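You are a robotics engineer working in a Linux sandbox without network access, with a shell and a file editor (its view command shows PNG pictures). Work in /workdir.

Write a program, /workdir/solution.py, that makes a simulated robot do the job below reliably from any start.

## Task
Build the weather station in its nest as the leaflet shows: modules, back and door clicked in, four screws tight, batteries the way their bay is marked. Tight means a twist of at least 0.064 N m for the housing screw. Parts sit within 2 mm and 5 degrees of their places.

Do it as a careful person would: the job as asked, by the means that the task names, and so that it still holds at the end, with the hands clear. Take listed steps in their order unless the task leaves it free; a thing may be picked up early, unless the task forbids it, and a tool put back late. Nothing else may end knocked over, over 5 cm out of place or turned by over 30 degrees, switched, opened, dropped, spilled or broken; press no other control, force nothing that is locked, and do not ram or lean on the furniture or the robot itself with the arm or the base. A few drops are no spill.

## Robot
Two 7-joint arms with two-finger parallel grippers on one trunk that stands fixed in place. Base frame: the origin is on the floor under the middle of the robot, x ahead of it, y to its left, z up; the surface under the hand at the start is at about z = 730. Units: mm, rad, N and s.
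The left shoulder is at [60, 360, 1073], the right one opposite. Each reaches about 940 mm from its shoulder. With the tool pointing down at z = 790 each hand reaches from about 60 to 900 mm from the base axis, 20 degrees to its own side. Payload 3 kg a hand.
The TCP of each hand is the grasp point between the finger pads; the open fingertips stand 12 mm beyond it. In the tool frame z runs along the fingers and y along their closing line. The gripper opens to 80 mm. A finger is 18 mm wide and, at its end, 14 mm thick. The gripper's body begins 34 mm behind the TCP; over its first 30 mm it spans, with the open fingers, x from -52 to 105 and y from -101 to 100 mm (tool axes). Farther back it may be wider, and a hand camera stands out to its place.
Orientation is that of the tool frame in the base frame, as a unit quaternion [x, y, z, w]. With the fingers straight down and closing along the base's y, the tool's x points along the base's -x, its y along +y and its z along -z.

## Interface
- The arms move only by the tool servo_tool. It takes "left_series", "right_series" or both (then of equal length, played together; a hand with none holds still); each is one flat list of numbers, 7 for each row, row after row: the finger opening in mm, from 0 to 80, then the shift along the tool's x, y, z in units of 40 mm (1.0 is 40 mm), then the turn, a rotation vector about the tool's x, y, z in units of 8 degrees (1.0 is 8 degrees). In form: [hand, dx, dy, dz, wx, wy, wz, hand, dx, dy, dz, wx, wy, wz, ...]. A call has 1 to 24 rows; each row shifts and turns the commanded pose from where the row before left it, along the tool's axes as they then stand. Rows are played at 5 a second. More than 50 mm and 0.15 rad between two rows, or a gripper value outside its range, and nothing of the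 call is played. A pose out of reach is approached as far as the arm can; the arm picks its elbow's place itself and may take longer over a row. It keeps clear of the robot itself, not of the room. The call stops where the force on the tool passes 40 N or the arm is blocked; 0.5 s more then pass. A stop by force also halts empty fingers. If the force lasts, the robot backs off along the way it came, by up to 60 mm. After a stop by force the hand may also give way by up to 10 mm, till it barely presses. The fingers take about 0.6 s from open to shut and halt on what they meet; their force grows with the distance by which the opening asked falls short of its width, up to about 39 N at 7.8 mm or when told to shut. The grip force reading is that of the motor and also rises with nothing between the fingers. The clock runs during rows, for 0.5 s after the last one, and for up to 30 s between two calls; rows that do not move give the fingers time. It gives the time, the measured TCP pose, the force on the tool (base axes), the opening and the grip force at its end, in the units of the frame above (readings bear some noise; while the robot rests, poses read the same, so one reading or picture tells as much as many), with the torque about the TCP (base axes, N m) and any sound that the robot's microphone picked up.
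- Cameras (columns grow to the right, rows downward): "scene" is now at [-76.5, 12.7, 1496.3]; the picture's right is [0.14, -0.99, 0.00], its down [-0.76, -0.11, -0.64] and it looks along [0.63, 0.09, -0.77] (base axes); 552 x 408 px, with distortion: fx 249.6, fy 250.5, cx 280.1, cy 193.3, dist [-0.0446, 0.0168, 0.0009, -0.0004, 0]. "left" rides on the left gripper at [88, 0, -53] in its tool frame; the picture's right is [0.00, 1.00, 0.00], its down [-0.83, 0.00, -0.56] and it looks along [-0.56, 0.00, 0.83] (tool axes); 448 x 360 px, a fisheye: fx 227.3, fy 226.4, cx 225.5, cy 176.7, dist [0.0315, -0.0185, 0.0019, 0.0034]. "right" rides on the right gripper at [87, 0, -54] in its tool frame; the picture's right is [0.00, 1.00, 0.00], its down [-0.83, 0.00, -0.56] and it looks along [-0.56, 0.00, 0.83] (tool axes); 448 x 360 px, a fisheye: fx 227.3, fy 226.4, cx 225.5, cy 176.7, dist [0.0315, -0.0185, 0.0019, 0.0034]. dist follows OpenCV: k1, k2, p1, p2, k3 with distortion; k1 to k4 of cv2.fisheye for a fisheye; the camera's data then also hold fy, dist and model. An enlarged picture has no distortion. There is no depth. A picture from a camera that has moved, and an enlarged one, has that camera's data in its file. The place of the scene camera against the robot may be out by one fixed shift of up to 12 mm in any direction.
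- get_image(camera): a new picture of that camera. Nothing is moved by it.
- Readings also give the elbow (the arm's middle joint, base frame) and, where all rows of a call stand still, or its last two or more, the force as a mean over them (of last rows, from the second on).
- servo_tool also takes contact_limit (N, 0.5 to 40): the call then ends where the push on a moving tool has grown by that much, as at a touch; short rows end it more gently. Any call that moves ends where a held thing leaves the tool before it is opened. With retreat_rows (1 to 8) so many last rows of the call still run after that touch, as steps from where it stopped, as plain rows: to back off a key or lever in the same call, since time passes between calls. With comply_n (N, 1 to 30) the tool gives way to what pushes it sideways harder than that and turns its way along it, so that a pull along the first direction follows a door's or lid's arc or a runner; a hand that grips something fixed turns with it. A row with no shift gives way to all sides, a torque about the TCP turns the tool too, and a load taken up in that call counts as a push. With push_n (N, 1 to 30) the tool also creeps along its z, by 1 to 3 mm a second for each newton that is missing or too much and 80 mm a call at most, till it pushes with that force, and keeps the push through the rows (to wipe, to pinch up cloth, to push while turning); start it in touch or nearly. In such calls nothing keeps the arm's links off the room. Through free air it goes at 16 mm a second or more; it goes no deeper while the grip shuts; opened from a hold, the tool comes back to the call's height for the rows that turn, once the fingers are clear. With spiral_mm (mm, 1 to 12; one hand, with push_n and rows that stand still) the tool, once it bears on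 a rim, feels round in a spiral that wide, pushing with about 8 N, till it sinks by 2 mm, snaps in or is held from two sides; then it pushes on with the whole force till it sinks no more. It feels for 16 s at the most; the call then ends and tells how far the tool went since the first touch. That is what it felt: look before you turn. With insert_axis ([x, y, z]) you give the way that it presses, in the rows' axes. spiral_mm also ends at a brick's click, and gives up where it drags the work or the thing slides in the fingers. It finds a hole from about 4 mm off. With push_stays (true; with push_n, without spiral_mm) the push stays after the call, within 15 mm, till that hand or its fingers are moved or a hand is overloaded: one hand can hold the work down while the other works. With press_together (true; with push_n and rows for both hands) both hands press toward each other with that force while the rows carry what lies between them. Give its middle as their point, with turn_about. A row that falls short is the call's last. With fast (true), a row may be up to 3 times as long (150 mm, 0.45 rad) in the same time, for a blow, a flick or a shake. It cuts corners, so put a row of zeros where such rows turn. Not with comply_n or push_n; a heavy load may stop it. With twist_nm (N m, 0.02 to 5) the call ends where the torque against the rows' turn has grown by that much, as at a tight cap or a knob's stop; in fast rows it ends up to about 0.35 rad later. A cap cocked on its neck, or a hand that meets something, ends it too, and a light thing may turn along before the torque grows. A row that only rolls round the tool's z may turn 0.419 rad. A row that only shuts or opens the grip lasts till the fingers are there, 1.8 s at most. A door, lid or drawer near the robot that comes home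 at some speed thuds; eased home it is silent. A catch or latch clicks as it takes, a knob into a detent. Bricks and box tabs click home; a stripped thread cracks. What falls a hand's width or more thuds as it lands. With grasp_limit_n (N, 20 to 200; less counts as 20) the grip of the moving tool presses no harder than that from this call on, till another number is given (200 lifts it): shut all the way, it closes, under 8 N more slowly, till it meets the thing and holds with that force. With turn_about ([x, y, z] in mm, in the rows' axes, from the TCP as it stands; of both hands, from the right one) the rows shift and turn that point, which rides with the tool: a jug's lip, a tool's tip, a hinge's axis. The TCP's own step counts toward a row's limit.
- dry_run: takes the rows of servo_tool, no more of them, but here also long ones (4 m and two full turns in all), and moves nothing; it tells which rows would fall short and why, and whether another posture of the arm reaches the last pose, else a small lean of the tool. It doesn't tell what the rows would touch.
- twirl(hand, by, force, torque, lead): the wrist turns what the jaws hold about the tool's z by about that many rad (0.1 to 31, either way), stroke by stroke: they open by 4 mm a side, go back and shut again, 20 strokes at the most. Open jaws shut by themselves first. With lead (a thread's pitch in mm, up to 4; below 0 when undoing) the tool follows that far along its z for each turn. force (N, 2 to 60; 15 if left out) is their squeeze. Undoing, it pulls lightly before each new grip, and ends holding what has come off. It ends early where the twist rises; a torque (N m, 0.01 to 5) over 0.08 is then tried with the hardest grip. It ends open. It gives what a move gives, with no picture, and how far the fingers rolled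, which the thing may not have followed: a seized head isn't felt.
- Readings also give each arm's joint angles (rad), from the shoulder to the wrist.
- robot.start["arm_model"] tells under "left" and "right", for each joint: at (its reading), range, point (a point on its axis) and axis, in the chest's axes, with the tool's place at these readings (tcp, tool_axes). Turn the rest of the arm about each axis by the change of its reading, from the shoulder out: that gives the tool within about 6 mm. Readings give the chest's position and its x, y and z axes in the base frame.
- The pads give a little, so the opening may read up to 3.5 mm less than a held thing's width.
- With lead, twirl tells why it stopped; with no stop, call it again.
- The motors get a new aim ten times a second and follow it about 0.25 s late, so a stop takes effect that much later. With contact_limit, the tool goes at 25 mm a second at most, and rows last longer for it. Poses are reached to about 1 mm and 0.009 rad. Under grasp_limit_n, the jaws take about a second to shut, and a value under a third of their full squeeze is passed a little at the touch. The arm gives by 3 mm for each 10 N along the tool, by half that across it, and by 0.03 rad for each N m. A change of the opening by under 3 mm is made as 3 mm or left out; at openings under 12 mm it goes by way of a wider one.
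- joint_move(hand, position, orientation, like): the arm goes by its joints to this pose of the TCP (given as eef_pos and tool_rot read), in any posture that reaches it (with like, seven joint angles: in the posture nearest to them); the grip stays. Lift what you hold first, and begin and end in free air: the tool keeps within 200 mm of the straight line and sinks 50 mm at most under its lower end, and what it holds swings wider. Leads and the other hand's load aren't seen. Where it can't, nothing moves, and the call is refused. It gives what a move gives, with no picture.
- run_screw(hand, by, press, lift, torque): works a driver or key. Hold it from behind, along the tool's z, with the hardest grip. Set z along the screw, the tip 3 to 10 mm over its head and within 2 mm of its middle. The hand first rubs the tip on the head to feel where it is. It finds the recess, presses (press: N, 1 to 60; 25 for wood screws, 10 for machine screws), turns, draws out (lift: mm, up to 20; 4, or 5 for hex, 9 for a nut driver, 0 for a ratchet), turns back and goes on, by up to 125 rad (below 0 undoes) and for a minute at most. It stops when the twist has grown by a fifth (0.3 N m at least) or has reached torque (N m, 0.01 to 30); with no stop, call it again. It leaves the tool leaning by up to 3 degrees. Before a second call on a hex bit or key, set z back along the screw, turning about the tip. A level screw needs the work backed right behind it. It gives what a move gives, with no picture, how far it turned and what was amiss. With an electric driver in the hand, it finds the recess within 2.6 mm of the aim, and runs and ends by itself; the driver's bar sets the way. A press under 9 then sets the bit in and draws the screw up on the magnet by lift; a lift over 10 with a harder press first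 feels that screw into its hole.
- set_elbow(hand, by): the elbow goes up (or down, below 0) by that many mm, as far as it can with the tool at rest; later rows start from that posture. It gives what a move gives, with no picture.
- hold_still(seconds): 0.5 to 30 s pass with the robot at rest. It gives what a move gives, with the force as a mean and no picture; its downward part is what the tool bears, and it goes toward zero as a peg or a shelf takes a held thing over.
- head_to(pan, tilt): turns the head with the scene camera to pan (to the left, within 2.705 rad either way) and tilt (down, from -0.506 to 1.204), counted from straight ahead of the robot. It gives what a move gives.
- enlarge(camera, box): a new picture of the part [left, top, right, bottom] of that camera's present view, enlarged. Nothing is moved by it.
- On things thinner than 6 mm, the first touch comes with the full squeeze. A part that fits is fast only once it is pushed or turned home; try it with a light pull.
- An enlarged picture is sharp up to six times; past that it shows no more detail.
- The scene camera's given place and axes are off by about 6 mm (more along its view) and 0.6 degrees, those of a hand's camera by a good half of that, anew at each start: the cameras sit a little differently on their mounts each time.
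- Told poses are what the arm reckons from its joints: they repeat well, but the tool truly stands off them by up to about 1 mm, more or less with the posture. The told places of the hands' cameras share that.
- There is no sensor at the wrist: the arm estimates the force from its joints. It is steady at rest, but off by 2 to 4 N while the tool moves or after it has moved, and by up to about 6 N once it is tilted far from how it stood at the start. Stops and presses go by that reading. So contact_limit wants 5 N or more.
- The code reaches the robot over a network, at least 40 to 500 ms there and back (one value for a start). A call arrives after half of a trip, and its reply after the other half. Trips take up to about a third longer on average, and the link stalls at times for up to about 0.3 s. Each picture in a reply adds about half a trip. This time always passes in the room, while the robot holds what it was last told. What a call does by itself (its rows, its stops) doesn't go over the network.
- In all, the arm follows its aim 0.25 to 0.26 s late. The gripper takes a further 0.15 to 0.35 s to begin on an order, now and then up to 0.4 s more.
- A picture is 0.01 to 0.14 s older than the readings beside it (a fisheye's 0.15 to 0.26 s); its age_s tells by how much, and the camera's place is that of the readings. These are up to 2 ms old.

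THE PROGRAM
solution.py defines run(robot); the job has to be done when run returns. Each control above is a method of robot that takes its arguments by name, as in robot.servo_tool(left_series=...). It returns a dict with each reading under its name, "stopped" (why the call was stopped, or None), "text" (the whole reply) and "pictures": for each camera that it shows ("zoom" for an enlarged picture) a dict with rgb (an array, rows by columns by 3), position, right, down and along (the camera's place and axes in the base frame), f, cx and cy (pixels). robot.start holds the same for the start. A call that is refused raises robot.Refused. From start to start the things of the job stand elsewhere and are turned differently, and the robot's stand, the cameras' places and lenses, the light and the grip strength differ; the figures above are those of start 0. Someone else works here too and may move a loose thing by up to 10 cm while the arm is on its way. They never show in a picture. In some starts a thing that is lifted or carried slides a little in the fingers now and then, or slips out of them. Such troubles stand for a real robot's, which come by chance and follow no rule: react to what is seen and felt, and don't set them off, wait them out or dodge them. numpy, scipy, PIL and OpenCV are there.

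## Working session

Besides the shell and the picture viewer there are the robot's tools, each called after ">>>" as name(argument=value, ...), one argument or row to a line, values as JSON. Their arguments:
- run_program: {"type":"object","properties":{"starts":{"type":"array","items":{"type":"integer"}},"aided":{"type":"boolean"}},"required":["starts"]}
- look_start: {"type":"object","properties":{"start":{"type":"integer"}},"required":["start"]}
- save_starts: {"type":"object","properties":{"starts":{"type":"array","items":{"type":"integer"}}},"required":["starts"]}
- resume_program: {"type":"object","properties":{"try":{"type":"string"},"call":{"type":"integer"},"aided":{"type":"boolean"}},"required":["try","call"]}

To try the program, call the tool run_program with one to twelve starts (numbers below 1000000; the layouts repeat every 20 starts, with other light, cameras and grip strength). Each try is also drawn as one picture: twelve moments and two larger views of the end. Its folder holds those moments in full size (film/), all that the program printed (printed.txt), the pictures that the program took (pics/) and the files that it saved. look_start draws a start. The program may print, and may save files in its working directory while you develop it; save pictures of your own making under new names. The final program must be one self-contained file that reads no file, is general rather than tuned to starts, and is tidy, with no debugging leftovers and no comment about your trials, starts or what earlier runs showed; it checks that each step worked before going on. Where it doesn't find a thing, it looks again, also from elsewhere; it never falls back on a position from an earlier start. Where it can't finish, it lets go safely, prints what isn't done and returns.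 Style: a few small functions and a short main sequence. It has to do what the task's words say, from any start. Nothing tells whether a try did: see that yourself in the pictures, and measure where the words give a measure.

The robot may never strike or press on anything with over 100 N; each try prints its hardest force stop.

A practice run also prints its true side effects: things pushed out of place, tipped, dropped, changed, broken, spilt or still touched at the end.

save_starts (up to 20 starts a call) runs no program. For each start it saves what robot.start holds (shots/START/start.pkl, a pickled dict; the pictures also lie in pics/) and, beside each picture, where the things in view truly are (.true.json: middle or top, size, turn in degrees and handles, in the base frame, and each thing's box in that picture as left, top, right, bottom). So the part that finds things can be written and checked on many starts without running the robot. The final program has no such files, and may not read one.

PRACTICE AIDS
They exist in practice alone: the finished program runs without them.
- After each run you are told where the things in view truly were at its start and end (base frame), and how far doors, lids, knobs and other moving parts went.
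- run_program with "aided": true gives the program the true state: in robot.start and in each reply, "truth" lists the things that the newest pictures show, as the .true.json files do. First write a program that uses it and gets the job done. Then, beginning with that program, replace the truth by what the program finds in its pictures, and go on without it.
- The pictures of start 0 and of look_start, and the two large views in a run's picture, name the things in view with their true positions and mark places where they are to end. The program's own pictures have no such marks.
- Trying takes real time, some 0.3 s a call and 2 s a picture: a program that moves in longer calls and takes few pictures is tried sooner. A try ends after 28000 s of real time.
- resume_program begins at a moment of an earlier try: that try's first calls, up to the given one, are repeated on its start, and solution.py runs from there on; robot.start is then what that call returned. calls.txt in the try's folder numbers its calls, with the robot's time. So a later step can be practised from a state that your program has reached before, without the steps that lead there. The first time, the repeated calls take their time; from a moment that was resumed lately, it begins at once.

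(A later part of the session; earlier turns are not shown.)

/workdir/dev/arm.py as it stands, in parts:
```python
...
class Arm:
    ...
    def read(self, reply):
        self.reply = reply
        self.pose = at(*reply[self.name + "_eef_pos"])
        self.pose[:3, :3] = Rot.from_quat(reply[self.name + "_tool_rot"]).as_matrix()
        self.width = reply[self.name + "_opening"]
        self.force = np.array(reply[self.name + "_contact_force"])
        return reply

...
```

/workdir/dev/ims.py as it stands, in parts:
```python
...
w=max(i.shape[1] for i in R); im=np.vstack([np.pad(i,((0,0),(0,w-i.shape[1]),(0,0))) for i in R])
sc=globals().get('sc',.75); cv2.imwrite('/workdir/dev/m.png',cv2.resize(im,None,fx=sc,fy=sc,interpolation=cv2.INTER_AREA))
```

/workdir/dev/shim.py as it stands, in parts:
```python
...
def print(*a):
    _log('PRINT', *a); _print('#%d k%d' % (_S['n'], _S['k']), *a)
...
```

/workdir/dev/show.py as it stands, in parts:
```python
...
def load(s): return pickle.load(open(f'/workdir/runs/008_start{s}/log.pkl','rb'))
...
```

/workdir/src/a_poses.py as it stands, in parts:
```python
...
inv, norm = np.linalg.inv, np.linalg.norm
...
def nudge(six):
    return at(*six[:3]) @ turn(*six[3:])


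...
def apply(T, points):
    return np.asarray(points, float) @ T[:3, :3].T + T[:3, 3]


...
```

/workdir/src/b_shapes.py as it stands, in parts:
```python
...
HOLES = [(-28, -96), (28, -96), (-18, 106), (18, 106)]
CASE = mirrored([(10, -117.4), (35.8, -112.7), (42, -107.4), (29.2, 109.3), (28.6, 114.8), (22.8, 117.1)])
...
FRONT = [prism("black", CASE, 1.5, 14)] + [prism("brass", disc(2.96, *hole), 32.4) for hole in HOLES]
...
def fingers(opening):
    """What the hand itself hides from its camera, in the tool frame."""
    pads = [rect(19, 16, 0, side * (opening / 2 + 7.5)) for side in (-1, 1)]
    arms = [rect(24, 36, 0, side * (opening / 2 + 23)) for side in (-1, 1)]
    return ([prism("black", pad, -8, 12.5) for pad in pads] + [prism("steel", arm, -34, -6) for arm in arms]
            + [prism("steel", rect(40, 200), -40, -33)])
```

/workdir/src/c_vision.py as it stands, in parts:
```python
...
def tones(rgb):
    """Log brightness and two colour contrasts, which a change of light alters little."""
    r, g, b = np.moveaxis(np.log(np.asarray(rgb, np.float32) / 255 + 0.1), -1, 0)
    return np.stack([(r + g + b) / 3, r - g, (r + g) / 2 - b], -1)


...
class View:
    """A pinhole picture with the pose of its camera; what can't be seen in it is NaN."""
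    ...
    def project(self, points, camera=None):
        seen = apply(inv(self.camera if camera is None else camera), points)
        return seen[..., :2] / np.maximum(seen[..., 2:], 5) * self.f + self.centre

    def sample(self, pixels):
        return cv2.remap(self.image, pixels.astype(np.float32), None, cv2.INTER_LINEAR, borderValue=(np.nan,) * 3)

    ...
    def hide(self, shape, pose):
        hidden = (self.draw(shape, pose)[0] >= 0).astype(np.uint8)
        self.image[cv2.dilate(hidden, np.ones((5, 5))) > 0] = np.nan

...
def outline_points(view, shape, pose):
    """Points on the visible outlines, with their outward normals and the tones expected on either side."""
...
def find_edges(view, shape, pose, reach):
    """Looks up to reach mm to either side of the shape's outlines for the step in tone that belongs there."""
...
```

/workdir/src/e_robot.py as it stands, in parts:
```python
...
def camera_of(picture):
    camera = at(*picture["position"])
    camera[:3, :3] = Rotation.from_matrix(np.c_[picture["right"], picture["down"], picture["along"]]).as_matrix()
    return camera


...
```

```bash
cd /workdir && cat dev/data.py dev/lib0.py | head -60; python3 - <<'E'
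import pickle,numpy as np
np.set_printoptions(precision=2,suppress=True,linewidth=170)
f=open('runs/045_start0/keep.pkl','rb'); R=[]
while True:
    try: R.append(pickle.load(f))
    except EOFError: break
for r in R: print(r['who'],r['name'],r['n'],[v['n'] for v in r['views']],r['more'])
for t in R[0]['truth']: print({k:v for k,v in t.items() if k not in('boxes','box')})
E
cat runs/045_start0/pics/010_zoom.json | head -50; ls runs/045_start0/pics | head -80 | tr '\n' ' '
```

```text
import pickle,glob
STARTS=[0,1,2,4,5,6,8,11,13,18]
def get(s): return pickle.load(open(f'/workdir/runs/008_start{s}/log.pkl','rb'))
import numpy as np, cv2, time
from scipy.spatial.transform import Rotation as Rot
DOWN=np.diag([-1.,1,-1])
def rz(a): return Rot.from_euler('z',a,degrees=True).as_matrix()
def ry(a): return Rot.from_euler('y',a,degrees=True).as_matrix()
def rx(a): return Rot.from_euler('x',a,degrees=True).as_matrix()
class Arm:
    def __init__(s,robot,name):
        s.robot,s.name=robot,name; s.open=80; s.take(robot.start); s.cp,s.cR=s.p,s.R
        s.open=min(80,round(s.r[name+'_opening']))
    def take(s,r):
        s.r=r; n=s.name
        s.p=np.array(r[n+'_eef_pos']); s.R=Rot.from_quat(r[n+'_tool_rot']).as_matrix()
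        s.f=np.array(r[n+'_contact_force']); s.w=r[n+'_opening']
        return r
    def rows(s,p,R,step=40,ang=7.5):
        rv=Rot.from_matrix(s.cR.T@R).as_rotvec()
        n=max(1,int(np.ceil(max(np.linalg.norm(p-s.cp)/step,np.degrees(np.linalg.norm(rv))/ang))))
        out=[]
        for i in range(n):
            Ri=s.cR@Rot.from_rotvec(rv*i/n).as_matrix()
            out.append([s.open,*(Ri.T@(p-s.cp)/n/40),*(np.degrees(rv)/n/8)])
        return out
    def play(s,rows,**kw):
        return s.take(s.robot.servo_tool(**{s.name+'_series':[float(v) for r in rows for v in r]},**kw))
    def go(s,p,R=None,step=40,ang=7.5,**kw):
        p=np.array(p,float); R=s.cR if R is None else R
        rows=s.rows(p,R,step,ang)
        for k in range(0,len(rows),24):
            r=s.play(rows[k:k+24],**kw)
            if r['stopped']: print('STOP',r['stopped']); s.cp,s.cR=s.p,s.R; return r
        s.cp,s.cR=p,R
        return r
    def grip(s,w,**kw):
        s.open=w
        return s.play([[w,0,0,0,0,0,0]],**kw)
    def err(s,p,R):
        return np.round(s.p-p,2),np.round(np.degrees(Rot.from_matrix(s.R@R.T).as_rotvec()),2)
    def look(s,pt,dist,R):
        s.go(np.array(pt)-R@(np.array([88,0,-53])+dist*np.array([-.56,0,.828])),R)
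    def zoom(s,pt,half):
        c=np.array([88,0,-53]); d=s.R.T@(np.array(pt)-s.p)-c
        x,y,z=d@[0,1,0],d@[-.828,0,-.56],d@[-.56,0,.828]
        r=np.hypot(x,y)+1e-9; th=np.arctan2(r,z); th=th*(1+.0315*th**2-.0185*th**4)
        u,v=225.5+227.3*th*x/r,176.7+226.4*th*y/r
        h=227*np.arctan(half/np.linalg.norm(d))
        b=[int(max(0,u-h)),int(max(0,v-h*.8)),int(min(448,u+h)),int(min(360,v+h*.8))]
        return s.robot.enlarge(camera=s.name,box=b)
scene NEST 7 [7] None
cal FRONT 58 [10, 12, 14, 16, 18, 20, 22, 24, 26, 28, 30, 32, 34, 38, 40] (np.float64(758.5), np.float64(758.4))
part GLASS 67 [61, 63, 65, 67] None
part BACKLIGHT 75 [69, 71, 73, 75] None
part BACK 83 [77, 79, 81, 83] None
cal FRONT 136 [87, 89, 91, 93, 95, 97, 99, 101, 103, 105, 107, 109, 111, 115, 117] (np.float64(757.2), np.float64(757.3))
part BOARD 145 [139, 141, 143, 145] None
{'name': 'display glass', 'centre': [466.0, 350.0, 747.0], 'size': [154.0, 50.0, 3.0], 'yaw': -90.0, 'tilt': 0, 'foot_top_z': [746.0, 749.0]}
{'name': 'backlight panel', 'centre': [550.0, 350.0, 747.0], 'size': [154.0, 50.0, 3.0], 'yaw': -90.0, 'tilt': 0, 'foot_top_z': [746.0, 749.0]}
{'name': 'speaker', 'centre': [563.0, -278.0, 745.0], 'size': [26.0, 26.0, 14.0], 'yaw': -109.0, 'tilt': 0, 'foot_top_z': [738.0, 751.0]}
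{'name': 'main board', 'centre': [668.0, -195.0, 752.0], 'size': [146.0, 55.0, 12.0], 'yaw': -90.0, 'tilt': 0, 'foot_top_z': [746.0, 758.0]}
{'name': 'key block', 'centre': [606.0, -220.0, 749.0], 'size': [12.0, 40.0, 21.0], 'yaw': 24.0, 'tilt': 0, 'foot_top_z': [738.0, 759.0]}
{'name': 'radio module', 'centre': [673.0, -63.0, 745.0], 'size': [18.0, 30.0, 14.0], 'yaw': -158.0, 'tilt': 0, 'foot_top_z': [738.0, 752.0]}
{'name': 'pressure module', 'centre': [626.0, -79.0, 744.0], 'size': [14.0, 14.0, 12.0], 'yaw': 35.0, 'tilt': 0, 'foot_top_z': [738.0, 750.0]}
{'name': 'station back housing', 'centre': [668.0, 355.0, 750.0], 'size': [235.0, 85.0, 24.0], 'yaw': -90.0, 'tilt': 0, 'foot_top_z': [738.0, 762.0]}
{'name': 'housing screw', 'centre': [468.0, 201.0, 750.0], 'size': [7.0, 7.0, 16.0], 'yaw': -90.0, 'tilt': 0, 'foot_top_z': [742.0, 758.0]}
{'name': 'housing screw', 'centre': [461.0, -21.0, 741.0], 'size': [7.0, 7.0, 16.0], 'yaw': 53.0, 'tilt': 80, 'foot_top_z': [736.0, 746.0]}
{'name': 'housing screw', 'centre': [472.0, 28.0, 741.0], 'size': [7.0, 7.0, 16.0], 'yaw': 149.0, 'tilt': 80, 'foot_top_z': [736.0, 746.0]}
{'name': 'housing screw', 'centre': [484.0, -34.0, 741.0], 'size': [7.0, 7.0, 16.0], 'yaw': 178.0, 'tilt': 80, 'foot_top_z': [736.0, 746.0]}
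{'name': 'battery door', 'centre': [483.0, -160.0, 749.0], 'size': [59.0, 38.0, 6.0], 'yaw': -90.0, 'tilt': 0, 'foot_top_z': [746.0, 751.0]}
{'name': 'black and copper battery', 'centre': [477.0, -90.0, 745.0], 'size': [50.0, 14.0, 14.0], 'yaw': 123.0, 'tilt': 0, 'foot_top_z': [738.0, 752.0]}
{'name': 'black and copper battery', 'centre': [619.0, -320.0, 745.0], 'size': [50.0, 14.0, 14.0], 'yaw': 78.0, 'tilt': 0, 'foot_top_z': [738.0, 752.0]}
{'name': 'glass rest', 'centre': [508.0, 350.0, 742.0], 'size': [98.0, 150.0, 8.0], 'yaw': -90.0, 'tilt': 0, 'foot_top_z': [738.0, 746.0]}
000_left.json 000_left.png 000_right.json 000_right.png 000_scene.json 000_scene.png 002_scene.json 002_scene.png 003_left.json 003_left.png 004_right.json 004_right.png 008_zoom.json 008_zoom.png 012_zoom.json 012_zoom.png 014_zoom.json 014_zoom.png 016_zoom.json 016_zoom.png 019_zoom.json 019_zoom.png 021_zoom.json 021_zoom.png 024_zoom.json 024_zoom.png 026_zoom.json 026_zoom.png 028_zoom.json 028_zoom.png 031_zoom.json 031_zoom.png 033_zoom.json 033_zoom.png 036_zoom.json 036_zoom.png 038_zoom.json 038_zoom.png 040_zoom.json 040_zoom.png 046_zoom.json 046_zoom.png 048_zoom.json 048_zoom.png 075_zoom.json 075_zoom.png 077_zoom.json 077_zoom.png 079_zoom.json 079_zoom.png 082_zoom.json 082_zoom.png 084_zoom.json 084_zoom.png 086_zoom.json 086_zoom.png 089_zoom.json 089_zoom.png 091_zoom.json 091_zoom.png 094_zoom.json 094_zoom.png 096_zoom.json 096_zoom.png 098_zoom.json 098_zoom.png 101_zoom.json 101_zoom.png 106_zoom.json 106_zoom.png 108_zoom.json 108_zoom.png 110_zoom.json 110_zoom.png 113_zoom.json 113_zoom.png 115_zoom.json 115_zoom.png 117_zoom.json 117_zoom.png cat: runs/045_start0/pics/010_zoom.json: No such file or directory
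```

```bash
cd /workdir && head -30 runs/045_start0/calls.txt | cut -c1-160; cat runs/045_start0/pics/012_zoom.json; ls runs/045_start0/pics/*zoom.png | wc -l; tail -3 runs/045_start0/calls.txt | cut -c1-200; head -c 1500 truth.txt
```

```text
1 1.3 s head_to
2 1.6 s get_image
3 2.0 s get_image
4 2.4 s get_image
5 5.6 s servo_tool
6 8.2 s servo_tool
7 8.5 s enlarge
8 10.0 s servo_tool
9 13.4 s servo_tool
10 13.8 s enlarge
11 15.9 s servo_tool
12 16.2 s enlarge
13 17.9 s servo_tool
14 18.3 s enlarge
15 20.9 s servo_tool
16 21.2 s enlarge
17 22.9 s servo_tool
18 23.2 s enlarge
19 26.9 s servo_tool
20 27.3 s enlarge
21 29.0 s servo_tool
22 29.4 s enlarge
23 31.5 s servo_tool
24 31.8 s enlarge
25 33.6 s servo_tool
26 33.9 s enlarge
27 37.7 s servo_tool
28 38.0 s enlarge
29 39.8 s servo_tool
30 40.0 s enlarge
{"position": [481.1, 74.5, 988.5], "right": [-0.0015, 1.0, 0.0005], "down": [0.8272, 0.001, 0.562], "along": [0.562, 0.0012, -0.8272], "f": 236.1, "cx": 223.8, "cy": 309.9, "age_s": 0.229}47
163 265.2 s servo_tool
164 267.2 s servo_tool
165 268.8 s servo_tool
--- 0 [489.7, 234.4, 992.0] [504.7, -178.3, 1046.6] [0.145, 0.874] [-0.2, 0.1, 1073.2]
    backlight panel [550.0, 350.0, 747.0] [154.0, 50.0, 3.0] -90.0 0 
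    battery door [483.0, -160.0, 749.0] [59.0, 38.0, 6.0] -90.0 0 
    black and copper battery [477.0, -90.0, 745.0] [50.0, 14.0, 14.0] 123.0 0 
    black and copper battery [619.0, -320.0, 745.0] [50.0, 14.0, 14.0] 78.0 0 
    display glass [466.0, 350.0, 747.0] [154.0, 50.0, 3.0] -90.0 0 
    glass rest [508.0, 350.0, 742.0] [98.0, 150.0, 8.0] -90.0 0 
    housing screw [461.0, -21.0, 741.0] [7.0, 7.0, 16.0] 53.0 80 
    housing screw [472.0, 28.0, 741.0] [7.0, 7.0, 16.0] 149.0 80 
    housing screw [484.0, -34.0, 741.0] [7.0, 7.0, 16.0] 178.0 80 
    key block [606.0, -220.0, 749.0] [12.0, 40.0, 21.0] 24.0 0 
    main board [668.0, -195.0, 752.0] [146.0, 55.0, 12.0] -90.0 0 
    pressure module [626.0, -79.0, 744.0] [14.0, 14.0, 12.0] 35.0 0 
    radio module [673.0, -63.0, 745.0] [18.0, 30.0, 14.0] -158.0 0 
    screw rack [468.0, 150.0, 743.0] [24.0, 128.0, 11.0] 0.0 0 
    speaker [563.0, -278.0, 745.0] [26.0, 26.0, 14.0] -109.0 0 
    station back housing [668.0, 355.0, 750.0] [235.0, 85.0, 24.0] -90.0 0 
--- 1 [598.3, 273.7, 1088.5] [566.7, -189.3, 1053.5] [0.059, 0.833] [-0.1, -0.1, 1073.2]
    backlight panel [600.0, 350.0, 747.0]  -90.0 0 
    battery cradle [523.0, -265.0, 742.0] [40.0, 68.0, 8.0] -90.0 0 
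    battery door [533.0, -160.0, 749.0]  -90.0 0 
    black and copper battery [603.0, -329.0, 745.0]  1
```

```bash
cd /workdir && cat > dev/k.py <<'E'
import sys,glob,pickle,json,os
for _f in sorted(glob.glob('/workdir/src/[a-h]_*.py')): exec(compile(open(_f).read(),_f,'exec'))
np.set_printoptions(precision=2,suppress=True,linewidth=190)
def records(run):
    R=[]
    with open(f'/workdir/runs/{run}/keep.pkl','rb') as f:
        while True:
            try: R.append(pickle.load(f))
            except Exception: break
    calls=[int(l.split()[0]) for l in open(f'/workdir/runs/{run}/calls.txt') if 'enlarge' in l]
    pics=sorted(glob.glob(f'/workdir/runs/{run}/pics/*_zoom.png'),key=lambda p:int(os.path.basename(p).split('_')[0]))
    m=dict(zip(calls,pics))
    for r in R:
        r['run']=run
        for v in r['views']: v['file']=m.get(v['n'])
    return R
def load(v,hide=True,corr=None):
    j=json.load(open(v['file'][:-3]+'json')); rgb=cv2.imread(v['file'])[...,::-1]
    view=View(tones(rgb),v['camera'] if corr is None else camera_of(j)@corr,j['f'],(j['cx'],j['cy']))
    view.told=camera_of(j); view.tool=v['tool']; view.info=v
    if hide and v['cam']!='scene':
        c=view.camera; view.camera=view.told@(v['corr'] if corr is None else corr); view.hide(fingers(v['w']),v['tool']); view.camera=c
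    return view
def rgb_of(view):
    L,a,b=np.moveaxis(np.nan_to_num(view.image,nan=-1),-1,0); rg=L+b/3
    return np.clip((np.exp(np.dstack([rg-b,rg-a/2,rg+a/2]))-.1)*255,0,255).astype(np.uint8)
def overlay(view,shape=None,pose=None,reach=.8,size=448,gamma=.7,text=''):
    im=(255*(rgb_of(view)/255.)**gamma).astype(np.uint8); k=size/im.shape[0]; im=cv2.resize(im,None,fx=k,fy=k,interpolation=cv2.INTER_CUBIC)
    if shape is not None:
        pts=outline_points(view,shape,pose)[0]
        for u in view.project(apply(pose,pts)): cv2.circle(im,tuple(np.int32(((u+.5)*k-.5)*16)),10,(0,0,255),-1,cv2.LINE_AA,4)
        if reach:
            for u in find_edges(view,shape,pose,reach).found: cv2.circle(im,tuple(np.int32(((u+.5)*k-.5)*16)),8,(0,255,0),-1,cv2.LINE_AA,4)
    cv2.putText(im,text,(3,14),0,.45,(0,0,0),3); cv2.putText(im,text,(3,14),0,.45,(255,255,255),1)
    return im
def sheet(ims,cols,out='/workdir/dev/m.png'):
    h=max(i.shape[0] for i in ims); w=max(i.shape[1] for i in ims)
    ims=[np.pad(i,((0,h-i.shape[0]),(0,w-i.shape[1]),(0,0))) for i in ims]
    ims+= [ims[0]*0]*(-len(ims)%cols)
    cv2.imwrite(out,np.vstack([np.hstack(ims[i:i+cols]) for i in range(0,len(ims),cols)]))
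E
cd dev && python3 - <<'E'
from k import *
R=records('045_start0'); r=R[1]
V=[load(v) for v in r['views']]
print([v.image.shape[:2] for v in V],[round(v.f) for v in V])
sheet([overlay(v,FRONT,r['guess'],0,360) for v in V],4)
E
```

```text
[(448, 448), (448, 448), (448, 448), (448, 448), (448, 448), (448, 448), (448, 448), (448, 448), (448, 448), (448, 448), (448, 448), (448, 448), (448, 448), (448, 448), (448, 448)] [236, 415, 531, 414, 528, 413, 529, 412, 531, 413, 531, 421, 525, 778, 778]
```

View /workdir/dev/m.png

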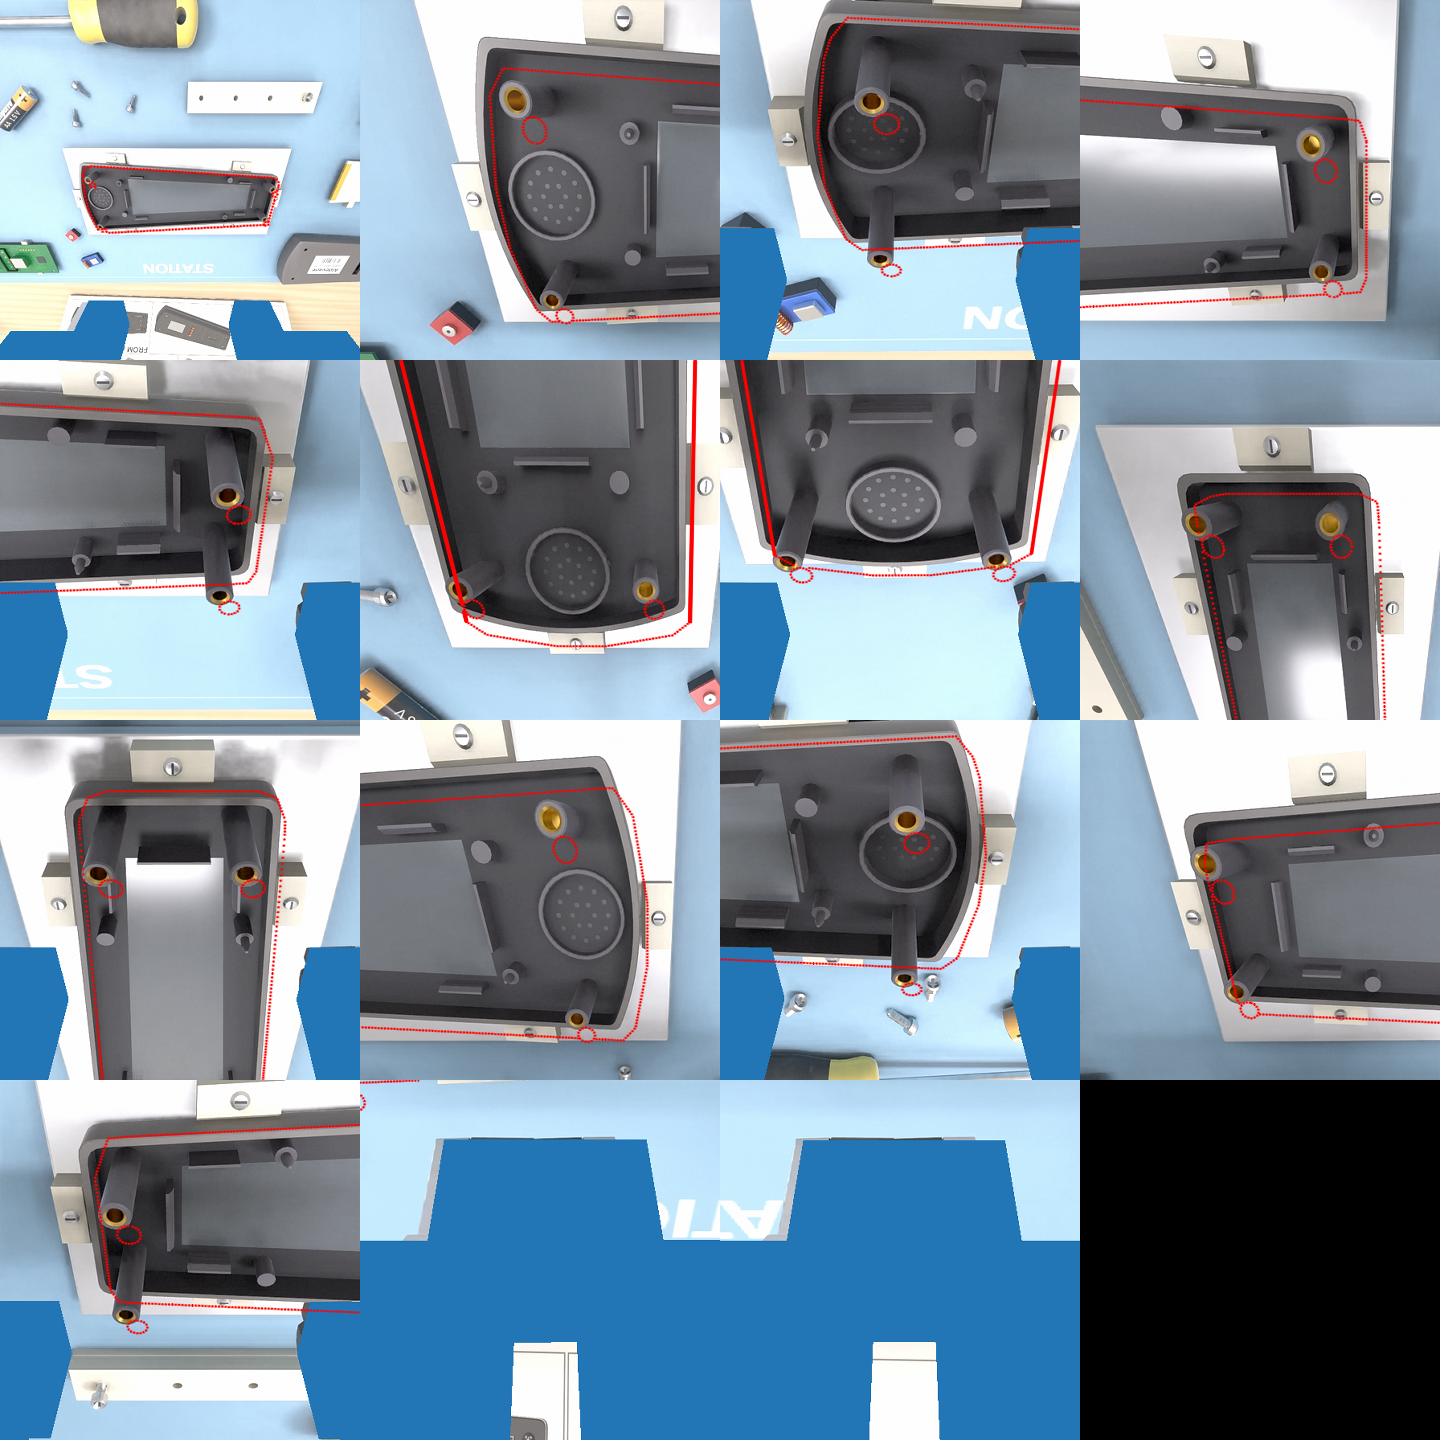

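```bash
cd /workdir/dev && cat > b1.py <<'E'
from k import *
STARTS=[0,4,6,8,13,21]
def blobs(view):
    m=((view.image[...,2]>.35)&(view.image[...,1]>.03)).astype(np.uint8)
    m=cv2.morphologyEx(m,cv2.MORPH_CLOSE,np.ones((7,7)))
    out=[]
    for c in cv2.findContours(m,cv2.RETR_EXTERNAL,cv2.CHAIN_APPROX_NONE)[0]:
        h=cv2.convexHull(c); M=cv2.moments(h)
        if M['m00']>60: out.append((M['m10']/M['m00'],M['m01']/M['m00']))
    return np.array(out).reshape(-1,2)
if __name__=='__main__':
  out={}
  for s in STARTS:
    for r in records(f'045_start{s}'):
        if r['who']!='cal': continue
        V=[load(v) for v in r['views'][1:13]]; st=r['guess']; P=np.array([(*h,32) for h in HOLES]); obs=[]
        for v in V:
            B=blobs(v)
            for p in P:
                u=v.project(apply(st,p))
                if len(B) and (u>25).all() and (u<423).all():
                    d=norm(B-u,axis=1)
                    if d.min()<60: obs.append((v,p,B[d.argmin()]))
        def res(x): return np.hstack([v.project(apply(st@nudge(x[6:]),p),v.told@nudge(x[:6]))-b for v,p,b in obs]+[x/np.array([4,4,4,.4,.4,.4,5,5,3,.2,.2,2])])
        x=least_squares(res,np.zeros(12),loss='soft_l1').x
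        print(s,r['views'][0]['cam'],len(obs),x,np.median(abs(res(x))),r['more'][1])
        out[s,r['views'][0]['cam']]=x
  pickle.dump(out,open('b1.pkl','wb'))
E
python3 b1.py
```

```text
0 left 24 [ 2.79  5.23  4.69  0.28  0.04  0.07  0.15 -0.32  0.62  0.12  0.01 -0.06] 0.31193869072409086 758.4
0 right 24 [ 2.14  0.58 -2.51  0.36 -0.01 -0.23 -1.56  0.96 -1.56 -0.06  0.13  0.06] 0.4757997181383189 757.3
4 left 24 [ 1.56  3.07  4.77  0.05 -0.1  -0.   -0.11 -0.13  0.96  0.02 -0.02  0.03] 0.3395015137102746 758.5
4 right 24 [-2.6  -0.72  7.34  0.38  0.3   0.22  0.54  0.45  2.86  0.04  0.04  0.04] 0.2779981654794881 758.2
6 left 24 [-1.18 -0.    1.78 -0.44  0.17 -0.27 -0.36  0.58  0.96  0.08  0.09  0.07] 0.39445090042767106 757.9
6 right 24 [-0.64  0.88  6.65  0.27  0.22 -0.03  0.21  0.04  2.97 -0.03  0.02 -0.05] 0.3403958979128845 758.3
8 left 24 [-1.2  -0.58 -2.47  0.02  0.07  0.09 -0.07  0.1  -0.    0.06 -0.02  0.  ] 0.26979175373804765 758.5
8 right 24 [ 0.48 -0.01  0.92  0.02  0.01 -0.29 -0.24  0.13  0.77  0.02  0.01 -0.  ] 0.22626583924714794 758.3
13 left 24 [ 1.86  0.2   0.98  0.03 -0.04  0.04  0.04  0.73 -0.59  0.01  0.04  0.1 ] 0.18504219047746062 758.1
13 right 24 [ 0.   -0.59 -1.02 -0.18 -0.14 -0.06  0.2   0.17 -0.13 -0.    0.05 -0.03] 0.2686615679354958 758.1
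21 left 24 [ 0.38  2.01  0.6  -0.17  0.21 -0.2  -0.43 -0.39 -0.3   0.01  0.12 -0.01] 0.29549903979778946 758.1
21 right 24 [-0.41  1.23  9.66  0.03 -0.11 -0.29 -0.79  0.89  1.35  0.1   0.01  0.1 ] 0.4611512005543038 758.4
```

```bash
cd /workdir/dev && cat > b2.py <<'E'
from b1 import *
X=pickle.load(open('b1.pkl','rb'))
def ortho(v,T,xs,ys,z):
    g=np.dstack(np.meshgrid(xs,ys)+(np.full((len(ys),len(xs)),z),))
    return v.sample(v.project(apply(T,g)))
r=[r for r in records('045_start13') if r['who']=='cal'][0]; x=X[13,'left']
V=[load(v,corr=nudge(x[:6])) for v in r['views'][1:13]]; T=r['guess']@nudge(x[6:])
ims=[]
for z in (14,):
  for ys,ids in ((np.arange(-125,-75,.1),(0,1,4,8)),(np.arange(75,125,.1),(2,3,6,10))):
    for i in ids:
        xs=np.arange(-50,50,.1); o=ortho(V[i],T,xs,ys,z); im=(255*(rgb_of(View(o,0,0,0))/255.)**.6).astype(np.uint8)
        for a in range(-50,50,10): im[:,int((a+50)*10)]=im[:,int((a+50)*10)]*.7+(0,76,0)
        for a in range(5,50,10): im[a*10]=im[a*10]*.7+(0,76,0)
        for p in CASE: cv2.circle(im,(int((p[0]+50)*10),int((p[1]-ys[0])*10)),3,(0,0,255),-1)
        ims.append(im)
sheet(ims,2)
im=cv2.imread('m.png'); cv2.imwrite('m.png',cv2.resize(im,None,fx=.8,fy=.8,interpolation=cv2.INTER_AREA))
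E
python3 b2.py
```

```text
(no output)
```

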